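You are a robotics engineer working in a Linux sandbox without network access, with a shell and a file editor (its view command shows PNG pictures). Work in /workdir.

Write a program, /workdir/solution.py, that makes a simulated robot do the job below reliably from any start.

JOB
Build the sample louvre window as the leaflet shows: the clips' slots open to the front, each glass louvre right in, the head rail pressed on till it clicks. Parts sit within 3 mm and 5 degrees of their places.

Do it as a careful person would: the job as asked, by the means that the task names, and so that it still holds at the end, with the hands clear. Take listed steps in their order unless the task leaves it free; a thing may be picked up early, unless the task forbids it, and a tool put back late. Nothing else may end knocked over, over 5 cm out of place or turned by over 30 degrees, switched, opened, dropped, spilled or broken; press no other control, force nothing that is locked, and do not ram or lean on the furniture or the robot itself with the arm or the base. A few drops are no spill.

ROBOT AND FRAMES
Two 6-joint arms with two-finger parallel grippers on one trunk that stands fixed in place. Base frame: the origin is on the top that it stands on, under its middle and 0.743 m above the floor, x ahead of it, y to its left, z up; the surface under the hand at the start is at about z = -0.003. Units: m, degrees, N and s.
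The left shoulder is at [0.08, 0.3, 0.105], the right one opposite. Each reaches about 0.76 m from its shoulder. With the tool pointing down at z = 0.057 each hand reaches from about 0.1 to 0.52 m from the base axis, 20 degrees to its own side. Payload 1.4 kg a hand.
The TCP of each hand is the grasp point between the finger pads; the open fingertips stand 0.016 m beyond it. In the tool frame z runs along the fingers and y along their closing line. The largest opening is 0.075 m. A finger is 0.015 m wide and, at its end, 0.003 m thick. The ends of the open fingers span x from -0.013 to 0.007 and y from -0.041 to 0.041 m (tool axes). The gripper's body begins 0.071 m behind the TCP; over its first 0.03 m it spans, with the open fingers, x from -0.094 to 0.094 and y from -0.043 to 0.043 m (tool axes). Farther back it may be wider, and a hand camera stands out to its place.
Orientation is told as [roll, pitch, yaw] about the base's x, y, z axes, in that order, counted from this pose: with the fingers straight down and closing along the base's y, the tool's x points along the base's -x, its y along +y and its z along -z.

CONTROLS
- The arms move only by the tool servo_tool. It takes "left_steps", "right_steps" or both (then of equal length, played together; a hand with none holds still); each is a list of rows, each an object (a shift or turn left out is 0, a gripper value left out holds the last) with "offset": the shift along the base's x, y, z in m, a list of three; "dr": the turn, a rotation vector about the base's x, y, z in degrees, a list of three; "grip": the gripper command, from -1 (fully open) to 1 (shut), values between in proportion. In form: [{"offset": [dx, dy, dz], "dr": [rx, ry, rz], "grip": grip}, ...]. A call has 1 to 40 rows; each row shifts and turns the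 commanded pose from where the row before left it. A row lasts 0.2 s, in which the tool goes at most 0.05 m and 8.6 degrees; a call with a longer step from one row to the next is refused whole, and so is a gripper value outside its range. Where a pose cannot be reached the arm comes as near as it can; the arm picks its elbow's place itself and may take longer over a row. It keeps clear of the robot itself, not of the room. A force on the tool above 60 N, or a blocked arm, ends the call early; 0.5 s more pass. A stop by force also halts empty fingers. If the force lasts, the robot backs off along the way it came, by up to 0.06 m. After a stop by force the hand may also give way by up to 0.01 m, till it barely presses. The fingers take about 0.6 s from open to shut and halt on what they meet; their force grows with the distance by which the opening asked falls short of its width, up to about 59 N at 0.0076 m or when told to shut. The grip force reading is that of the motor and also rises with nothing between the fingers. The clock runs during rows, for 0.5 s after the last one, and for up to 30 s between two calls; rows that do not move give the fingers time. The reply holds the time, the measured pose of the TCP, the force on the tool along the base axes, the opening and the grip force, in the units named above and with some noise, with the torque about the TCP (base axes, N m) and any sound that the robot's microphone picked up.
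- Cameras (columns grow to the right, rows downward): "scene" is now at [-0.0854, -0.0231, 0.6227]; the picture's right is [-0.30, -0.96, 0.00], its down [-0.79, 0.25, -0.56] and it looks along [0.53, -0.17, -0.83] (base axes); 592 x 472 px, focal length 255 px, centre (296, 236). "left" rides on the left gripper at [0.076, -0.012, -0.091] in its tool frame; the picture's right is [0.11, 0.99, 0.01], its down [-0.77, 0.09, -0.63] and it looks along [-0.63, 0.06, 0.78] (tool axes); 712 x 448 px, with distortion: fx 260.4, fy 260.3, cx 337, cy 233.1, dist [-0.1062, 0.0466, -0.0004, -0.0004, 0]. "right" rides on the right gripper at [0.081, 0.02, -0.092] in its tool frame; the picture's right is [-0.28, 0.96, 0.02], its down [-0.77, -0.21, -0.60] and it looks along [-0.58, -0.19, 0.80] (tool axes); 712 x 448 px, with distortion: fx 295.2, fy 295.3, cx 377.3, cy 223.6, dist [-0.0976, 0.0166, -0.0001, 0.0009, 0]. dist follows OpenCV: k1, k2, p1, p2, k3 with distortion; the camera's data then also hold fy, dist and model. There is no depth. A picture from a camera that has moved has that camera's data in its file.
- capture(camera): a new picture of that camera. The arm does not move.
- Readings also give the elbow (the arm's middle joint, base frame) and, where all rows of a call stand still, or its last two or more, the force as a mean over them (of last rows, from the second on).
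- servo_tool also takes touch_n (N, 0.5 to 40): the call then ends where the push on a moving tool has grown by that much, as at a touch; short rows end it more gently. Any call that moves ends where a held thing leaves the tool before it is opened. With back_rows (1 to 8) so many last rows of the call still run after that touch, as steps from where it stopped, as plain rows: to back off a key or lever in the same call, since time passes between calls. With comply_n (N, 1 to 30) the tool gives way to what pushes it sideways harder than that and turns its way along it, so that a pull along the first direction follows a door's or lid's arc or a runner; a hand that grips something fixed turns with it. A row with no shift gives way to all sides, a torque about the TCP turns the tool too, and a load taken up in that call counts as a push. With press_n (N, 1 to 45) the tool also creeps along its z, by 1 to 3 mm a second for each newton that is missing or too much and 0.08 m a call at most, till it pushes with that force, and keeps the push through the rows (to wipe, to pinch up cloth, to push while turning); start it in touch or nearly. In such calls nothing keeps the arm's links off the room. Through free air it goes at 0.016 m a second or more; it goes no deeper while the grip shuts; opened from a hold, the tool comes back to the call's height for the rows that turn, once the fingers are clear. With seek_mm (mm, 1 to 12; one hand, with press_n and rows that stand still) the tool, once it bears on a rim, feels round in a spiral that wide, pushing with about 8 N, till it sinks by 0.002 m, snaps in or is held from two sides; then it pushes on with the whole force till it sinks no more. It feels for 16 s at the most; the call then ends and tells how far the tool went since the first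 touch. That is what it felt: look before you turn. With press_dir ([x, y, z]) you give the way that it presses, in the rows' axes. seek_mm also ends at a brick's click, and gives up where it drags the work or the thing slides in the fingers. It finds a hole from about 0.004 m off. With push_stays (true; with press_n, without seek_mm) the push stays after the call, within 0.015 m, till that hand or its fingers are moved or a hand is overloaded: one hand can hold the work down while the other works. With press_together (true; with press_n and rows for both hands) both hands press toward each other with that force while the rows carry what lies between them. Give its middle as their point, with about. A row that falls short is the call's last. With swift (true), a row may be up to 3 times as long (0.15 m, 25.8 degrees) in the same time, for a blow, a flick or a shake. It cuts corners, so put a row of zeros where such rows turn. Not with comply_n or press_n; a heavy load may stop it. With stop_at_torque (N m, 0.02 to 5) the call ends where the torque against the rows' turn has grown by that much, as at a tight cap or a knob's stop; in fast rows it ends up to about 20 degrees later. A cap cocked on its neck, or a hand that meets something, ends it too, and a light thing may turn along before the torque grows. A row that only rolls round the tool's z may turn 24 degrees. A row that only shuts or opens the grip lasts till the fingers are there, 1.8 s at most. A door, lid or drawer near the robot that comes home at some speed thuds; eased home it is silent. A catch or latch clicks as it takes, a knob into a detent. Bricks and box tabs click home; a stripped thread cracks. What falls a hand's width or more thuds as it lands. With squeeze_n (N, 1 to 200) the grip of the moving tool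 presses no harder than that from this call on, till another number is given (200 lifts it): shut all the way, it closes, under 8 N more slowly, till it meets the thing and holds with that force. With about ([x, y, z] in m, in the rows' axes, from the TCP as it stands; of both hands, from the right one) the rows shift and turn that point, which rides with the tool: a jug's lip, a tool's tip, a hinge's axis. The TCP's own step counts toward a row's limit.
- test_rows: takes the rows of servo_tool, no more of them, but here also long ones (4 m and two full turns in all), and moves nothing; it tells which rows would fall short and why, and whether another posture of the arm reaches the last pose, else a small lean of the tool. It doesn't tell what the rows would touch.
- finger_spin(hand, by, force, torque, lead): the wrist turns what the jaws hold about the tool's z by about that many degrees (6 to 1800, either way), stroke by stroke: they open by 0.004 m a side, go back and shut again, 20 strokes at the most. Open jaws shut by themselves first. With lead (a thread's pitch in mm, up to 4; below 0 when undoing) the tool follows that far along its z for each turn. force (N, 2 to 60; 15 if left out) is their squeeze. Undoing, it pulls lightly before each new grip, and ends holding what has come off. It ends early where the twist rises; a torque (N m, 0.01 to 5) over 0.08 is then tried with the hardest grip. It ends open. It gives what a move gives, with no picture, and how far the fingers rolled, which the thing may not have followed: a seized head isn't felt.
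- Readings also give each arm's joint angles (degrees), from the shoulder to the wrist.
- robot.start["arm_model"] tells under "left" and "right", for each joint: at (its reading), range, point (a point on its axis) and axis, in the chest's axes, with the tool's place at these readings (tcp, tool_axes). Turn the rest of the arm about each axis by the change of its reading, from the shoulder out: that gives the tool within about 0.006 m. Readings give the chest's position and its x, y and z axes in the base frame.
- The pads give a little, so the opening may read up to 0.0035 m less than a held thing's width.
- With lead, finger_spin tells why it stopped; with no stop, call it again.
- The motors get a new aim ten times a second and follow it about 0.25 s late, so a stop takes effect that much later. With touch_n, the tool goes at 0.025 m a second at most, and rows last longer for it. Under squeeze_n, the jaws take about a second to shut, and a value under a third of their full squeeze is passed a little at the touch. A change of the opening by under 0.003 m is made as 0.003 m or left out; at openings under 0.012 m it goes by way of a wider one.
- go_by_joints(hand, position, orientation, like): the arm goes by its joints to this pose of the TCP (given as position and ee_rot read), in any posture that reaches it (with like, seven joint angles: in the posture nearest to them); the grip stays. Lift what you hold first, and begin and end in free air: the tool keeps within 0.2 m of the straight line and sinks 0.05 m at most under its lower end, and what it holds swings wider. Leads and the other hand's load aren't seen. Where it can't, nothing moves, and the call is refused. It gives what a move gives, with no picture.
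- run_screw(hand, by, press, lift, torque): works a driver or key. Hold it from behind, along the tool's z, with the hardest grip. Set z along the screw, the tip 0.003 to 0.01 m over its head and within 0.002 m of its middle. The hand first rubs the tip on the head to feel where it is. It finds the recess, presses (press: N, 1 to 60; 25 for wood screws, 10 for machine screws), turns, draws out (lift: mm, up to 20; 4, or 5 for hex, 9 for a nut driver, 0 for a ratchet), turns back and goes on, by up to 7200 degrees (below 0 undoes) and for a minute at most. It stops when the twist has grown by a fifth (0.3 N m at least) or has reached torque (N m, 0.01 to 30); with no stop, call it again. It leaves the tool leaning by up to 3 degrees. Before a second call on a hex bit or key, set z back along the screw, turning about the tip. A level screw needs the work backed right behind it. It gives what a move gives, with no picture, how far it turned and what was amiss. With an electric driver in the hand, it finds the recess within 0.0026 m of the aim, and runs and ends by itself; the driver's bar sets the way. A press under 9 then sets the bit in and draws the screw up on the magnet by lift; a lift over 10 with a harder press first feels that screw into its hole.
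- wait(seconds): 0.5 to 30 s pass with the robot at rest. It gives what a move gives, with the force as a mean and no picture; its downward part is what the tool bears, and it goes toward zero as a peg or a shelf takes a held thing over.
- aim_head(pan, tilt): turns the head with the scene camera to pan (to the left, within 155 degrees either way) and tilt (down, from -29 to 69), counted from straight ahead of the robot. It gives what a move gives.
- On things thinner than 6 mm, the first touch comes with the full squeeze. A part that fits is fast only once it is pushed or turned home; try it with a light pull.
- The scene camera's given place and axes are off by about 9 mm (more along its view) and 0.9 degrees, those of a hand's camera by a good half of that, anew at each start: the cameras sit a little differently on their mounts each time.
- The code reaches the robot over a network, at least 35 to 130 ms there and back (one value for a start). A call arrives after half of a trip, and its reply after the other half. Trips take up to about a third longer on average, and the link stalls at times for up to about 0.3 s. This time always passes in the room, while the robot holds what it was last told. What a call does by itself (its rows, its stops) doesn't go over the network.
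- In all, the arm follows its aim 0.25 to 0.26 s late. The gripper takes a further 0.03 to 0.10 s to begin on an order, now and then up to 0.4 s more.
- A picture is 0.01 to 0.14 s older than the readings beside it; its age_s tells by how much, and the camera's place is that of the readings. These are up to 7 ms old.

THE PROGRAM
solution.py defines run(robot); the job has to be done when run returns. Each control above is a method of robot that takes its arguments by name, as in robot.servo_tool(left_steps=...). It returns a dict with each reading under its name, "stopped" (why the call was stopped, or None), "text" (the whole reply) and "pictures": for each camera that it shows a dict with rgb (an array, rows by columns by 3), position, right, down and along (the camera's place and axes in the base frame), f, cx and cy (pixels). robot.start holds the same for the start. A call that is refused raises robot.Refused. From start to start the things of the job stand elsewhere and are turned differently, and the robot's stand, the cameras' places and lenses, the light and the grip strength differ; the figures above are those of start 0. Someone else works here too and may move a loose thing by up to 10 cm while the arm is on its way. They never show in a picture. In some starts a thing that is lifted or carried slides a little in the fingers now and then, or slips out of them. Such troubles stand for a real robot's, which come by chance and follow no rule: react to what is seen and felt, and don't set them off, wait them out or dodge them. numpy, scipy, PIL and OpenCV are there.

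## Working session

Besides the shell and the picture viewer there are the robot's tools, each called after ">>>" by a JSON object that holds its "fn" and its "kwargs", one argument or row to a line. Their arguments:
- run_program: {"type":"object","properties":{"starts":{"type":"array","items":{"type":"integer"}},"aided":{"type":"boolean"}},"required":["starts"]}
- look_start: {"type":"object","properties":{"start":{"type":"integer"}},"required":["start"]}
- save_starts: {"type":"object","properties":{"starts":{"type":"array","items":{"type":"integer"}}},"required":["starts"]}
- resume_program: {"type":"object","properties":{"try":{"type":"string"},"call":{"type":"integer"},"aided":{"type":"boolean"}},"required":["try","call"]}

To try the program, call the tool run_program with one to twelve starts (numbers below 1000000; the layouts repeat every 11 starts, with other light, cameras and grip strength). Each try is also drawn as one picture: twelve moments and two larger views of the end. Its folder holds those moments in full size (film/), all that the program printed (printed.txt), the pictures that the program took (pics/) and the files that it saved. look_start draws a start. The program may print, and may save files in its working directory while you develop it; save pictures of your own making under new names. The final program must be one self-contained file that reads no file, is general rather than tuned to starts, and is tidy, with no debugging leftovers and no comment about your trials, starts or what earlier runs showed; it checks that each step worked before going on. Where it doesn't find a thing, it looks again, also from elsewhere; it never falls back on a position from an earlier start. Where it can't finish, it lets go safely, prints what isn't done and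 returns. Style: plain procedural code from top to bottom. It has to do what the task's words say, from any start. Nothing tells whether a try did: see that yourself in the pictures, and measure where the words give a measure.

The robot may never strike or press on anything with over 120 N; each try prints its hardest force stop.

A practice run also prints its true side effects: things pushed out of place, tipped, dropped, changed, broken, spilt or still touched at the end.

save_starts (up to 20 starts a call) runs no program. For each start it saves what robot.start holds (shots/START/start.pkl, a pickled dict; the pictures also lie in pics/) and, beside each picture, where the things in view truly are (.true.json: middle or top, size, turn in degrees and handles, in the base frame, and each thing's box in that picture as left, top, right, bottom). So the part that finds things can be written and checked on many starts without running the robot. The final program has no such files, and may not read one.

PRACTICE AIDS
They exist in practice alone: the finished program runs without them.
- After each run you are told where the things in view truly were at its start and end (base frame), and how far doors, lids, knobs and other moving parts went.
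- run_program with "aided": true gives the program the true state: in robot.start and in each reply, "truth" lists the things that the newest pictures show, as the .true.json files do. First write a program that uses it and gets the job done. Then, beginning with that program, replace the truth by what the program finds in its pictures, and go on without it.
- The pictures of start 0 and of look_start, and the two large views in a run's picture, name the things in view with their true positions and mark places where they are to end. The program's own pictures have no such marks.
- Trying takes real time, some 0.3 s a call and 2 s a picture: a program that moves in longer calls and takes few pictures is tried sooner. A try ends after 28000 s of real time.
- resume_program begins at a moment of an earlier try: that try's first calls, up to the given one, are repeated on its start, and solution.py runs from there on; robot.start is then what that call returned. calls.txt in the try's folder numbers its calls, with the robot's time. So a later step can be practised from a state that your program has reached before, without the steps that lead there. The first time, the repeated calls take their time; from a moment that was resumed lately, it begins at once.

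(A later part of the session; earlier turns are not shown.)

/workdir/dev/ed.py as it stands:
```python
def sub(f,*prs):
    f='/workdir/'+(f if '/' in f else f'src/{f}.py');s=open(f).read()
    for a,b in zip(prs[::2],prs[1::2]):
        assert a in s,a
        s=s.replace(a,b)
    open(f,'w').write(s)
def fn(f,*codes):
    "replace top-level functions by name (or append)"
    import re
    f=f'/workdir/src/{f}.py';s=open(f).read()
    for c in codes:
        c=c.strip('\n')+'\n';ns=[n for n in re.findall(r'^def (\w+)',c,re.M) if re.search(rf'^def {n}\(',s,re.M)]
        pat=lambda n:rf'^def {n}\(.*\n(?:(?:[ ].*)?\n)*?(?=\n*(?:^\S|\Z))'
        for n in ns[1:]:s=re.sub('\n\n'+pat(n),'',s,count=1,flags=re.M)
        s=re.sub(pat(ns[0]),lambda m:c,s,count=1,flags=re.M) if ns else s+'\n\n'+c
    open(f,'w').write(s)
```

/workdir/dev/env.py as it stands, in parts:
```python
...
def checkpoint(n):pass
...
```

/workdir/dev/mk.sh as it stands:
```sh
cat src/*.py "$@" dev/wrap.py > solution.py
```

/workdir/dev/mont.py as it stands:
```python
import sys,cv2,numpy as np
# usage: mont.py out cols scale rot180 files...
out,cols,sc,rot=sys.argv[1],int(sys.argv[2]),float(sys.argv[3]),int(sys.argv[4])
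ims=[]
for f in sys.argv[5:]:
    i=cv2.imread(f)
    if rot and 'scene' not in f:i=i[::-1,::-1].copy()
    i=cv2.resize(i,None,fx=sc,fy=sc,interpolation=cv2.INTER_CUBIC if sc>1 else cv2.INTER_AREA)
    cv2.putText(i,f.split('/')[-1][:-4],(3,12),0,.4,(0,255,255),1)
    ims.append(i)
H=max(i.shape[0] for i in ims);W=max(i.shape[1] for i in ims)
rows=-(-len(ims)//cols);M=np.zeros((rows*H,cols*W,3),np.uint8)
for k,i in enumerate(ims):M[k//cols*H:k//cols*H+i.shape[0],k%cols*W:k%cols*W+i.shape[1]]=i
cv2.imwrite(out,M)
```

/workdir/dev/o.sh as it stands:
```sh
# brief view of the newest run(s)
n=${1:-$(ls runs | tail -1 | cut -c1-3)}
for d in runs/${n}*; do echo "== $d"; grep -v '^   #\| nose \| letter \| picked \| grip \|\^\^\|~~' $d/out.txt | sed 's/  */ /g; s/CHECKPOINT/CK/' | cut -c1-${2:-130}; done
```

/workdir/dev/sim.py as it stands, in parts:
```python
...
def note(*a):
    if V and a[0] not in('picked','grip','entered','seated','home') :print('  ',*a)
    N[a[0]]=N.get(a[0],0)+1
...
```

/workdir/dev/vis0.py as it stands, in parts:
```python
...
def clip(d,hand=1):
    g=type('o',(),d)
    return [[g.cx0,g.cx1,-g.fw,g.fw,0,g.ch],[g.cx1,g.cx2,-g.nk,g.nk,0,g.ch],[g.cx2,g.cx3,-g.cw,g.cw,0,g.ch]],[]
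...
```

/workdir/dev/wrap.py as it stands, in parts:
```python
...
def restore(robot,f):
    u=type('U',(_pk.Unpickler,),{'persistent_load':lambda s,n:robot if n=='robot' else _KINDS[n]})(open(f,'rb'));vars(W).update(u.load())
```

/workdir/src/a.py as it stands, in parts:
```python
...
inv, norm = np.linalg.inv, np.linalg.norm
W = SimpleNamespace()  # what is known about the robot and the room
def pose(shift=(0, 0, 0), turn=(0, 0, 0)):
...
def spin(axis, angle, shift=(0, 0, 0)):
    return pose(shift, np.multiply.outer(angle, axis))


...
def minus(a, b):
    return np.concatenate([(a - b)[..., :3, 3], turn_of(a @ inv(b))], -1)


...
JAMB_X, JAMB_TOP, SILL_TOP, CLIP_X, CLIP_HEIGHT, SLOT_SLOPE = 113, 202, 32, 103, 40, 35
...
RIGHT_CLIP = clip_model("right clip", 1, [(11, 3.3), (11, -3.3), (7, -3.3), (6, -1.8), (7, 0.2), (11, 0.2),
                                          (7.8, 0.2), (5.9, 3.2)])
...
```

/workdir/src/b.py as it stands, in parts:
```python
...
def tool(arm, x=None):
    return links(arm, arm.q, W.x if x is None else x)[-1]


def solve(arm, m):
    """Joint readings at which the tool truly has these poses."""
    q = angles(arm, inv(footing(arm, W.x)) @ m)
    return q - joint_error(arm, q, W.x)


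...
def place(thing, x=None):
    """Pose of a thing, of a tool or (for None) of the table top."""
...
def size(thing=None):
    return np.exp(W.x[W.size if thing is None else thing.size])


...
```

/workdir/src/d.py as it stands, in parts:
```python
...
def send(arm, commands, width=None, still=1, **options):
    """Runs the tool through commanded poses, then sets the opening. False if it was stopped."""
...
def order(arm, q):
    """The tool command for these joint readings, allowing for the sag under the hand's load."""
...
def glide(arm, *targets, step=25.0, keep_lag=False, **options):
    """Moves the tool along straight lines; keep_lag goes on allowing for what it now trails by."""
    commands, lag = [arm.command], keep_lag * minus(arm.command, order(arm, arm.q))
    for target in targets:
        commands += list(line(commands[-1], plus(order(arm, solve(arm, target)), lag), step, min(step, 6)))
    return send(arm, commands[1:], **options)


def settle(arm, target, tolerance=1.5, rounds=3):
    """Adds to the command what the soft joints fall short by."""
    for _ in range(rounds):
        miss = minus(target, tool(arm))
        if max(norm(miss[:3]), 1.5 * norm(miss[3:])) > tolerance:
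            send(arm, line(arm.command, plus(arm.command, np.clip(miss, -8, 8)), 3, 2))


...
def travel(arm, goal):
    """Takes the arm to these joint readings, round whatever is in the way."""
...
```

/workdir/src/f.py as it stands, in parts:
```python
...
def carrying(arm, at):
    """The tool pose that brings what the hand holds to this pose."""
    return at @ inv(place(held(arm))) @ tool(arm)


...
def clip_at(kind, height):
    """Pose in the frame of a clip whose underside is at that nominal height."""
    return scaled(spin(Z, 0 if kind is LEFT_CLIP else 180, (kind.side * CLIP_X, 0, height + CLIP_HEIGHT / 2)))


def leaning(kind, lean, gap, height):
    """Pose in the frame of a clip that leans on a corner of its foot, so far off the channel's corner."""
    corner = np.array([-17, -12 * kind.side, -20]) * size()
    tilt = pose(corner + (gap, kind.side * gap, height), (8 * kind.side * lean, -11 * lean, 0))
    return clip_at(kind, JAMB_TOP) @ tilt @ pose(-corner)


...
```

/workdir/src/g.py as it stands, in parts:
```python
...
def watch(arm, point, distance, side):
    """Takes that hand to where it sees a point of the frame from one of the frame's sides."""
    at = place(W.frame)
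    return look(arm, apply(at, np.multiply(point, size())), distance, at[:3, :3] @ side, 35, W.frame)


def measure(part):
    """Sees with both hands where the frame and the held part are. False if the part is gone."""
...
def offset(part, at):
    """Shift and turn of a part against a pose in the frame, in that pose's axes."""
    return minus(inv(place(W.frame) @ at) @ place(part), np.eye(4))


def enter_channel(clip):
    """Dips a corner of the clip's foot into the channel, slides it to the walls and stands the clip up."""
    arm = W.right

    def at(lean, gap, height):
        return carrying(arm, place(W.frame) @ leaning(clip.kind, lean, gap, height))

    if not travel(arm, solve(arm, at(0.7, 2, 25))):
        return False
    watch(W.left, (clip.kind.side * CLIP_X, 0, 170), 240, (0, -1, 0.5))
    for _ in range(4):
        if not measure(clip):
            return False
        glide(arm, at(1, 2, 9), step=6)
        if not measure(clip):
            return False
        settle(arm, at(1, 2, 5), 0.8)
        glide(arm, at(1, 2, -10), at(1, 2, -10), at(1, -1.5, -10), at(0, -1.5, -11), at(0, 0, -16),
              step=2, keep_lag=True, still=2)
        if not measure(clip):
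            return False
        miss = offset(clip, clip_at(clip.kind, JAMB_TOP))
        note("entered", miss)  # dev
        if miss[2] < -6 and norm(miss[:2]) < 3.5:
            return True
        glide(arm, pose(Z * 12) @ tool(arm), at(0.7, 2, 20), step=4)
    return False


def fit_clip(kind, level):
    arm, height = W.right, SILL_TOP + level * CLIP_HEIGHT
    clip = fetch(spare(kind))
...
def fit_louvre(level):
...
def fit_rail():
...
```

```bash
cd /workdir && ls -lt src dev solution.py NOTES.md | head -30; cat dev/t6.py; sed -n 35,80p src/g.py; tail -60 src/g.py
```

```text
-rw-r--r-- 1 agent agent 71862 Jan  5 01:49 solution.py
-rw-r--r-- 1 agent agent  3767 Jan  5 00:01 NOTES.md

dev:
total 90072
-rw-r--r-- 1 agent agent     1292 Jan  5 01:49 t5.py
-rw-r--r-- 1 agent agent      248 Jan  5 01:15 o.sh
-rw-r--r-- 1 agent agent      321 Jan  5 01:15 t4.py
-rw-r--r-- 1 agent agent      453 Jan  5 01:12 q2.py
-rw-r--r-- 1 agent agent      347 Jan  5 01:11 q.py
-rw-r--r-- 1 agent agent       81 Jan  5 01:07 sims.sh
-rw-r--r-- 1 agent agent     2896 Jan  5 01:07 sim.py
-rw-r--r-- 1 agent agent      546 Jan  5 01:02 v5.py
-rw-r--r-- 1 agent agent   909348 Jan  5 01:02 a.png
-rw-r--r-- 1 agent agent     1006 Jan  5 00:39 v6.py
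-rw-r--r-- 1 agent agent      448 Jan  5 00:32 t6.py
-rw-r--r-- 1 agent agent     2602 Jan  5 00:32 env.py
-rw-r--r-- 1 agent agent      769 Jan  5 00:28 k4.py
-rw-r--r-- 1 agent agent      918 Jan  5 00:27 top.py
-rw-r--r-- 1 agent agent      722 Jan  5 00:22 ed.py
-rw-r--r-- 1 agent agent     2021 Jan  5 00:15 wrap.py
-rw-r--r-- 1 agent agent     2039 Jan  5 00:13 v4.py
-rw-r--r-- 1 agent agent   113866 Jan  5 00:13 ms.pkl
-rw-r--r-- 1 agent agent 15837135 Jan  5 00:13 tops.pkl
-rw-r--r-- 1 agent agent     2577 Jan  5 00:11 v3.py
-rw-r--r-- 1 agent agent     1682 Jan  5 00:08 fake.py
-rw-r--r-- 1 agent agent       44 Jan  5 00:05 mk.sh
-rw-r--r-- 1 agent agent      899 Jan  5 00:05 t3.py
-rw-r--r-- 1 agent agent     1052 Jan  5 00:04 v1.py
-rw-r--r-- 1 agent agent      854 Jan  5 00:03 v2.py

def run(robot):
    restore(robot,'/workdir/runs/014_start22/ck_in.pkl')
    arm=W.right;clip=held(arm);kind=clip.kind
    rest(W.left)
    hs=JAMB_TOP-np.arange(20,130,10)
    ps=np.array([carrying(arm,place(W.frame)@clip_at(kind,h)) for h in hs]);q=solve(arm,ps)
    note(clearance(arm,q,60,[clip]),leeway(q))
    glide(arm,ps[4],step=6)
    take(arm)
    send(arm,[],60,still=3)
    take(arm)
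    glide(arm,before(arm,tool(arm)))
    take(arm)
    """Dips a corner of the clip's foot into the channel, slides it to the walls and stands the clip up."""
    arm = W.right

    def at(lean, gap, height):
        return carrying(arm, place(W.frame) @ leaning(clip.kind, lean, gap, height))

    if not travel(arm, solve(arm, at(0.7, 2, 25))):
        return False
    watch(W.left, (clip.kind.side * CLIP_X, 0, 170), 240, (0, -1, 0.5))
    for _ in range(4):
        if not measure(clip):
            return False
        glide(arm, at(1, 2, 9), step=6)
        if not measure(clip):
            return False
        settle(arm, at(1, 2, 5), 0.8)
        glide(arm, at(1, 2, -10), at(1, 2, -10), at(1, -1.5, -10), at(0, -1.5, -11), at(0, 0, -16),
              step=2, keep_lag=True, still=2)
        if not measure(clip):
            return False
        miss = offset(clip, clip_at(clip.kind, JAMB_TOP))
        note("entered", miss)  # dev
        if miss[2] < -6 and norm(miss[:2]) < 3.5:
            return True
        glide(arm, pose(Z * 12) @ tool(arm), at(0.7, 2, 20), step=4)
    return False


def fit_clip(kind, level):
    arm, height = W.right, SILL_TOP + level * CLIP_HEIGHT
    clip = fetch(spare(kind))
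    if not enter_channel(clip):
        raise Trouble("a clip doesn't go into its channel")
    way = carrying(arm, place(W.frame) @ [clip_at(kind, h) for h in range(JAMB_TOP - 24, height, -5)])
    free = clearance(arm, solve(arm, way), 60, [clip])
    glide(arm, *way[:max(2, np.cumprod(free > 5).sum())], step=6, width=arm.width + 16, still=2)
    put(clip, W.frame, place(W.frame) @ clip_at(kind, height), SEATED)
    glide(arm, way[0], before(arm, pose(Z * 25) @ way[0], 30), step=15)
    shot = take(W.left)
    note("seated", observe(shot, W.frame, NUDGE), observe(shot, clip), offset(clip, clip_at(kind, height)))  # dev
    rest(W.left)


def louvre_at(level):
    end = (0, 13.9, SILL_TOP + level * CLIP_HEIGHT + 5.7)
    return scaled(spin(X, 90 - SLOT_SLOPE, end) @ pose(Z * 35))
        settle(arm, skewed(75, 14, 2.5, -2.5, 0), 3, 2)
        if not measure(louvre):
            return False
        glide(arm, skewed(62, 14, 2.5, -2.5, 0), step=4, keep_lag=True)
        if not measure(louvre):
            return False
        settle(arm, skewed(57, 14, 2.5, -2.5, 0), 1)
        way = ((44, 14, 2.5, -2.5, 0), (44, 14, 2.5, 4, 0), (37, 16, 2.5, 3, 0), (37, 16, -2, 0, -2.5),
               (37, 7, -2, 0, -2.5), (37, 7, -2, 0, 2.5), (32, 0, -1, 0, 1.5))
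        glide(arm, *[skewed(*w) for w in np.repeat(way, 2, 0)], step=2, keep_lag=True)
        if not measure(louvre):
            return False
        miss = offset(louvre, seat)
        note("entered", miss)  # dev
        if miss[2] + 1.7 * abs(miss[4]) < 39 * size():
            return True
        glide(arm, skewed(60, 0, 0, 0, 0), skewed(75, 14, 2.5, -2.5, 0), step=3, keep_lag=True)
    return False


def fit_louvre(level):
    arm, seat, louvre = W.left, louvre_at(level), take_louvre()
    face_outward(louvre, seat)
    if not enter_slots(louvre, seat):
        raise Trouble("a louvre doesn't go into its slots")
    glide(arm, carrying(arm, place(W.frame) @ seat @ pose(-3 * Z)), step=3, keep_lag=True)
    note("home", measure(louvre), offset(louvre, seat))  # dev
    at = tool(arm)
    put(louvre, W.frame, place(W.frame) @ seat, (0.7, 0.5, 0.7, 1.5, 0.3, 0.3))
    glide(arm, at, step=5, width=26)
    glide(arm, at @ pose(-55 * Z), step=12)
    shot = take(W.right)
    note("seated", observe(shot, W.frame, NUDGE), observe(shot, louvre), offset(louvre, seat))  # dev
    rest(arm)


def fit_rail():
    arm, rail = W.right, fetch([W.rail])
    seat = spin(Z, 180, Z * JAMB_TOP * size())
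    face_outward(rail, seat)

    def at(height):
        return carrying(arm, place(W.frame) @ seat @ pose(Z * height))

    if not travel(arm, solve(arm, at(35))):
        raise Trouble("no way to the top of the frame")
    watch(W.left, (0, 0, 190), 260, (0, -1, 0.3))
    settle(arm, at(30), 3, 1)
    note(measure(rail), offset(rail, seat), angles(arm, arm.command) - arm.q)  # dev
    glide(arm, at(18), step=4, keep_lag=True)
    note(measure(rail), offset(rail, seat))  # dev
    settle(arm, at(14), 0.8)
    glide(arm, at(-4), step=2, keep_lag=True)
    note(measure(rail), offset(rail, seat))  # dev


def face_outward(part, seat):
    """Of the two ways round that a held part fits its seat, takes the easier one for the arm."""
    ways = part.pose @ spin(Z, [0, 180])
    part.pose = ways[leeway(solve(part.on, place(W.frame) @ seat @ inv(ways))).argmax()]
```

```bash
cd /workdir && cat > /tmp/e.py <<'EOF'
exec(open('/workdir/dev/ed.py').read())
fn('g','''
def enter_channel(clip):
    """Dips a corner of the clip's foot into the channel, slides it to the walls and stands the clip up."""
    arm = W.right

    def at(lean, gap, height, pull=0):
        # Under a downward push the soft wrist yields outward, away from the near jamb's back wall.
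        back = pose(X * pull * (clip.kind is RIGHT_CLIP))
        return carrying(arm, place(W.frame) @ back @ leaning(clip.kind, lean, gap, height))

    if not travel(arm, solve(arm, at(0.7, 2, 25))):
        return False
    watch(W.left, (clip.kind.side * CLIP_X, 0, 170), 240, (0, -1, 0.5))
    for gap in (1.7, 1, 2.5, 0.3, 3):
        if not measure(clip):
            return False
        glide(arm, at(1, gap, 9), step=6)
        if not measure(clip):
            return False
        settle(arm, at(1, gap, 5), 0.8)
        way = ((1, gap, -3, 0), (1, gap, -10, 2), (1, -1.5, -10, 5), (0, -1.5, -11, 5), (0, 0, -16, 0))
        glide(arm, *[at(*w) for w in np.repeat(way, 4, 0)], step=2, keep_lag=True)
        if not measure(clip):
            return False
        miss = offset(clip, clip_at(clip.kind, JAMB_TOP))
        note("entered", miss)  # dev
        if miss[2] < -6 and norm(miss[:2]) < 3.5:
            return True
        glide(arm, pose(Z * 12) @ tool(arm), at(0.7, 2, 20), step=4)
    return False
''')
EOF
python3 /tmp/e.py
cat > dev/t5.py <<'EOF'

def run(robot):
    restore(robot,'/workdir/runs/022_start33/ck_L3.pkl')
    fit_clip(RIGHT_CLIP,3);checkpoint('R3')
    fit_louvre(3);checkpoint('G3')
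    fit_rail();checkpoint('rail')
EOF
sh dev/mk.sh dev/t5.py; grep CHECK runs/022_start33/out.txt | tail -2; head -3 runs/022_start33/calls.txt; ls runs/022_start33
```

```text
  @405 CHECKPOINT G2
  @446 CHECKPOINT L3
1 3.0 s servo_tool
2 5.2 s servo_tool
3 8.2 s servo_tool
calls.txt
ck_G0.pkl
ck_G1.pkl
ck_G2.pkl
ck_L0.pkl
ck_L1.pkl
ck_L2.pkl
ck_L3.pkl
ck_R0.pkl
ck_R1.pkl
ck_R2.pkl
ck_frame.pkl
ck_survey.pkl
film
film.png
log.pkl
out.txt
pics
printed.txt
solution.py
```

>>> {"fn": "resume_program", "kwargs": {
  "try": "022_start33",
  "call": 446
}}

```text
start 33: the program ran to its end; ended at 977 s after 98 calls; force stops 0; side effects: lv head is still touched; picture: runs/024_start33/film.png
truly, at the start (base frame, m): louvre frame middle [0.33, -0.171, 0.094], turned -152.0 degrees; left blade clip middle [0.518, -0.406, 0.016], turned -76.0 degrees; right blade clip middle [0.069, -0.081, 0.016], turned 124.0 degrees; glass louvre middle [0.33, 0.125, 0.038], turned 129.0 degrees; left blade clip middle [0.12, -0.133, 0.016], turned 130.0 degrees; right blade clip middle [0.395, -0.431, 0.016], turned -87.0 degrees; glass louvre middle [0.301, 0.102, 0.038], turned 129.0 degrees; left blade clip middle [0.107, 0.095, 0.016], turned -42.0 degrees; right blade clip middle [0.165, -0.047, 0.016], turned -6.0 degrees; glass louvre middle [0.273, 0.079, 0.038], turned 129.0 degrees; left blade clip middle [0.415, -0.51, 0.016], turned 135.0 degrees; right blade clip middle [0.367, -0.327, 0.016], turned 93.0 degrees; glass louvre middle [0.245, 0.056, 0.038], turned 129.0 degrees; head rail middle [0.605, -0.337, 0.009], turned 111.0 degrees; blade stand middle [0.287, 0.09, 0.009], turned 129.0 degrees; leaflet middle [0.264, -0.601, 0.129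], turned 128.0 degrees
truly, at the end (base frame, m): louvre frame middle [0.356, -0.164, 0.094], turned -155.0 degrees; left blade clip middle [0.447, -0.123, 0.161], turned -154.0 degrees; right blade clip middle [0.266, -0.205, 0.085], turned -156.0 degrees; glass louvre middle [0.351, -0.15, 0.052], turned -156.0 degrees; left blade clip middle [0.447, -0.123, 0.123], turned -156.0 degrees; right blade clip middle [0.266, -0.205, 0.161], turned -155.0 degrees; glass louvre middle [0.351, -0.15, 0.09], turned -155.0 degrees; left blade clip middle [0.447, -0.123, 0.046], turned -156.0 degrees; right blade clip middle [0.266, -0.205, 0.123], turned -155.0 degrees; glass louvre middle [0.351, -0.15, 0.128], turned -156.0 degrees; left blade clip middle [0.447, -0.123, 0.085], turned -156.0 degrees; right blade clip middle [0.266, -0.205, 0.046], turned -155.0 degrees; glass louvre middle [0.351, -0.151, 0.167], turned -156.0 degrees; head rail middle [0.356, -0.164, 0.197], turned -156.0 degrees; blade stand middle [0.287, 0.09, 0.009], turned 129.0 degrees
```

```bash
cd /workdir && sh dev/o.sh 024 200
```

```text
== runs/024_start33
 @0 shift right clip 147 right [ 395.5 -427.72 17.17] [ 400. -440.] -19.999999999999993
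 @40 entered [ -0.19 -0.47 -14. 0.05 -0.04 0.25]
 @43 seated True True [ 0.24 0.02 -0.16 -0.25 -0.18 1.07]
 @44 CK R3
 @68 entered [ 2. -0.78 33.28 1.29 0.57 -0.31]
 @71 home True [-0.35 -0.49 -1.23 0.25 -0.06 -0.33]
 @74 seated True True [ 0.64 -0.29 -0.42 -0.51 -0.12 -0.06]
 @75 CK G3
 @90 True [-3.63 2.46 30.79 -1.17 -0.39 0.66] [-1. 1.87 -2.72 -0.03 -1.27 -0.35]
 @93 True [-0.35 -0.3 16.69 0.14 0.52 0.19]
 @98 True [ 0.64 -0.56 3.47 0.22 -1.34 -0.09]
 @98 CK rail
cpu 13 real 226 calls 99
```

View /workdir/runs/024_start33/film.png

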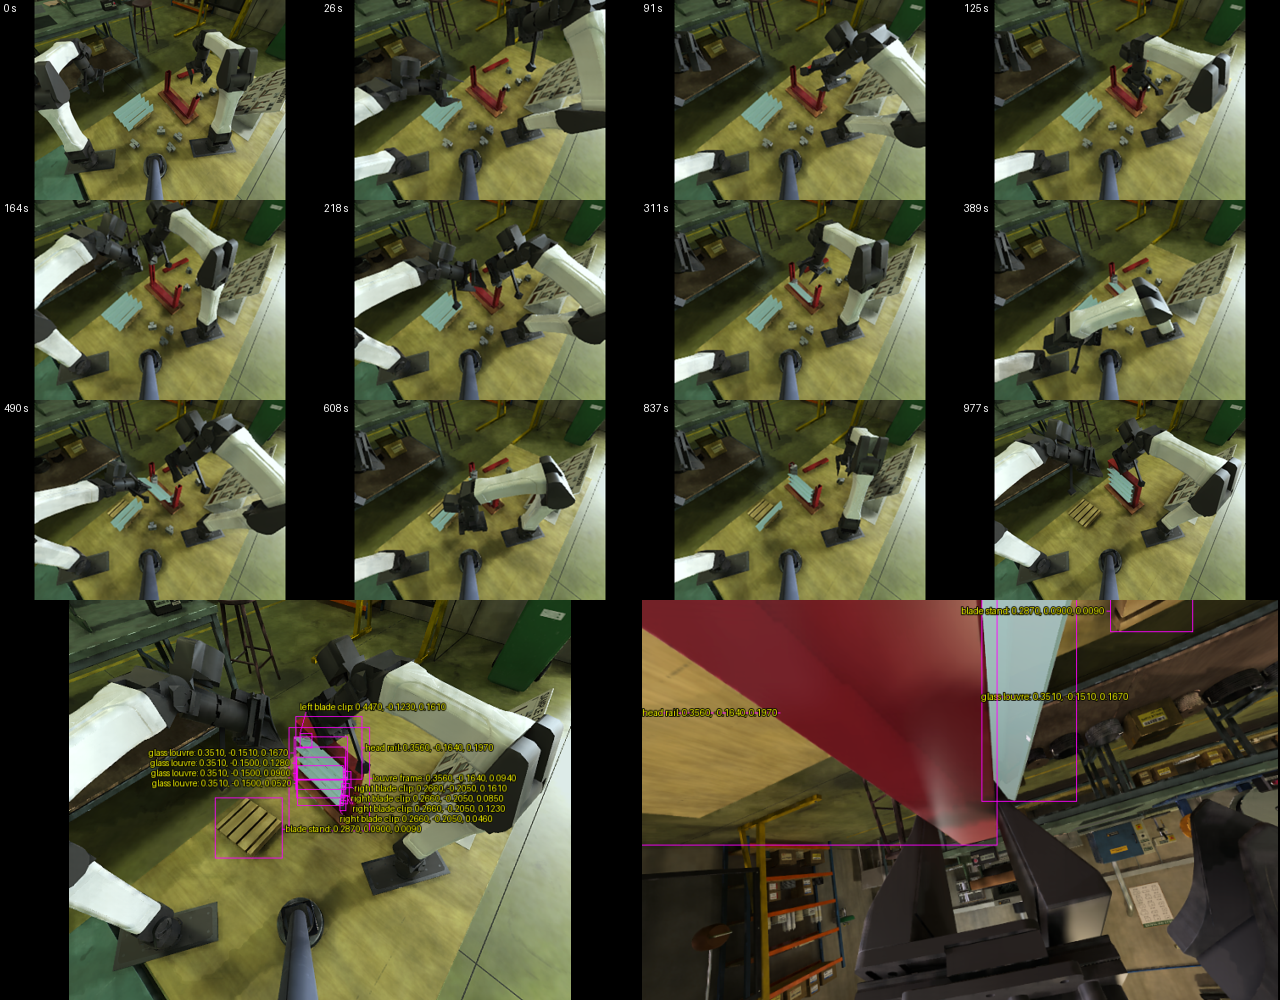

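```bash
cd /workdir && cat > dev/t5.py <<'EOF'

def run(robot):
    restore(robot,'/workdir/runs/024_start33/ck_rail.pkl')
    arm,rail=W.right,W.rail
    seat = spin(Z, 180, Z * JAMB_TOP * size())
    note('grip',minus(inv(place(rail))@tool(arm),np.eye(4)))
    for f in (10,20,30,40,45):
        send(arm,[],still=15,press_n=f,press_dir=[0,0,-1])
        r=robot.log[-1][2]
        note(f,r['right_force'],measure(rail),offset(rail,seat),W.heard[-60:],minus(arm.command,order(arm,arm.q)),minus(inv(place(rail))@tool(arm),np.eye(4)),place(W.frame)[:3,3])
        if 'click' in W.heard:break
    note(r['text'])
EOF
sh dev/mk.sh dev/t5.py; ls runs/024_start33/pics | tail -4; tail -2 runs/024_start33/calls.txt
```

```text
592_right.json
592_right.png
593_left.json
593_left.png
543 976.7 s capture
544 977.0 s capture
```

>>> {"fn": "resume_program", "kwargs": {
  "try": "024_start33",
  "call": 544
}}

```text
start 33: the program ran to its end; ended at 997 s after 15 calls; force stops 1, the hardest at 60 N; side effects: lv head is still touched; picture: runs/025_start33/film.png
truly, at the start (base frame, m): louvre frame middle [0.33, -0.171, 0.094], turned -152.0 degrees; left blade clip middle [0.518, -0.406, 0.016], turned -76.0 degrees; right blade clip middle [0.069, -0.081, 0.016], turned 124.0 degrees; glass louvre middle [0.33, 0.125, 0.038], turned 129.0 degrees; left blade clip middle [0.12, -0.133, 0.016], turned 130.0 degrees; right blade clip middle [0.395, -0.431, 0.016], turned -87.0 degrees; glass louvre middle [0.301, 0.102, 0.038], turned 129.0 degrees; left blade clip middle [0.107, 0.095, 0.016], turned -42.0 degrees; right blade clip middle [0.165, -0.047, 0.016], turned -6.0 degrees; glass louvre middle [0.273, 0.079, 0.038], turned 129.0 degrees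; left blade clip middle [0.415, -0.51, 0.016], turned 135.0 degrees; right blade clip middle [0.367, -0.327, 0.016], turned 93.0 degrees; glass louvre middle [0.245, 0.056, 0.038], turned 129.0 degrees; head rail middle [0.605, -0.337, 0.009], turned 111.0 degrees; blade stand middle [0.287, 0.09, 0.009], turned 129.0 degrees; leaflet middle [0.264, -0.601, 0.129], turned 128.0 degrees
truly, at the end (base frame, m): louvre frame middle [0.367, -0.159, 0.104], turned -155.0 degrees; left blade clip middle [0.462, -0.116, 0.164], turned -155.0 degrees; right blade clip middle [0.276, -0.201, 0.103], turned -156.0 degrees; glass louvre middle [0.359, -0.147, 0.062], turned -156.0 degrees; left blade clip middle [0.459, -0.117, 0.126], turned -156.0 degrees; right blade clip middle [0.282, -0.198, 0.179], turned -155.0 degrees; glass louvre middle [0.362, -0.146, 0.1], turned -155.0 degrees; left blade clip middle [0.454, -0.119, 0.049], turned -156.0 degrees; right blade clip middle [0.279, -0.199, 0.141], turned -156.0 degrees; glass louvre middle [0.364, -0.144, 0.139], turned -156.0 degrees; left blade clip middle [0.457, -0.118, 0.088], turned -156.0 degrees; right blade clip middle [0.274, -0.201, 0.065], turned -155.0 degrees; glass louvre middle [0.367, -0.143, 0.177], turned -155.0 degrees; head rail middle [0.374, -0.156, 0.204], turned -155.0 degrees; blade stand middle [0.287, 0.09, 0.009], turned 129.0 degrees
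```

```bash
cd /workdir && sh dev/o.sh 025 400; python3 dev/mont.py dev/a.png 2 1 0 $(ls runs/024_start33/pics/*left.png | tail -2) $(ls runs/025_start33/pics/*left.png | tail -2)
```

```text
== runs/025_start33
 !! 1 ['snap']
 @3 10 [-1.6, -0.4, 10.7] True [ 0.14 -1.56 0.53 -0.35 -0.08 -0.31] snap [ 6.34 1.48 1.43 -1.01 3.42 -0.1 ] [ 1.59 -0.1 13.59 0.04 140.43 0.56] [ 357.53 -161.67 -1.65]
 @6 20 [-8.8, -4.4, 19.0] True [ 0.33 -1.38 0.49 -0.41 -0.1 -0.27] snap [ 4.84 0.61 5.6 -2.55 6.94 -0.11] [ 2.95 -0.03 8.71 0.08 136.74 0.6 ] [ 357.53 -161.67 -1.66]
 @9 30 [-17.3, -7.9, 28.3] True [ 0.94 -1.64 0.19 -0.39 0.12 -0.89] snap [ 4.78 0.51 9.47 -3.66 9.47 -0.08] [ 2.46 0.04 5.13 -0.7 133.74 0.78] [ 357.52 -161.66 -1.67]
 @12 40 [-26.0, -10.8, 30.7] False [14.12 -1.32 8.36 -0.52 3.5 -0.44] snap [-8.57 -5.4 4.95 -6.52 16.07 -0.07] [ 3.55 0.12 0.25 -0.17 123.43 0.65] [ 357.52 -161.65 -1.67]
 !! 13 ['stopped in row 9 (right hand): the force on the tool passed its limit at 60 N (the readings are from after the stop); the commanded pose is now the me', 'stopped in row 9 (right hand)']
 @15 45 [-4.7, -1.8, 0.8] False [19.1 -1.06 11.03 -0.58 4.34 -0.24] snap [-3.24 -1.51 -7.6 -0.71 1.6 -0.05] [ 3.54 0.09 7.98 0.06 118.6 0.71] [ 357.51 -161.65 -1.67]
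 @15 time_s: 996.7
left_position: [0.3216, -0.0319, 0.2497]
left_ee_rot: [-41.8, -38.0, -28.1]
left_force: [-1.1, -0.3, -0.5]
left_mean force: [0.59, 0.26, 0.91]
left_wrist_torque: [0.01, -0.01, -0.01]
left_width: 0.0263
left_gripper_force: 0.1
left_joint angles: [37.8, 7.5, 0.0, 82.2, 46.4, 54.6, 9.4]
left_elbow: [0.1031, 0.2669, 0.367]
right_position: [0.3806, -0.1543, 0.2071]
right_ee_rot: [-1.2, -56.7, 28.1]
right_force: [-4.7, -1.8, 0.8]
right_mean force: [-31.48, -14.15, 43.06]
right_wrist_torque: [0.33, -0.96, -0.02]
right_width: 0.0342
right_gripper_force: 59.3
right_joint angles: [23.5, -21.2, 0.0, 119.4, 25.2, 87.4, -2.5]
right_elbow: [-0.0092, -0.3301, 0.3511]
right joints allow a turn about the tool's z of: [120.0, -120.0]
chest position: [-0.0, -0.0001, 0.1051]
chest axes: [[1.0, 0.0, 0.0], [0.0, 1.0, 0.0], [0.0, 0.0, 1.0]]
head pan, tilt: [-15.0, 55.1]
stops so far: 1, the hardest at 60 N
stopped in row 9 (right hand): the force on the tool passed its limit at 60 N (the readings are from after the stop); the commanded pose is now the measured one
cpu 3 real 109 calls 16
```

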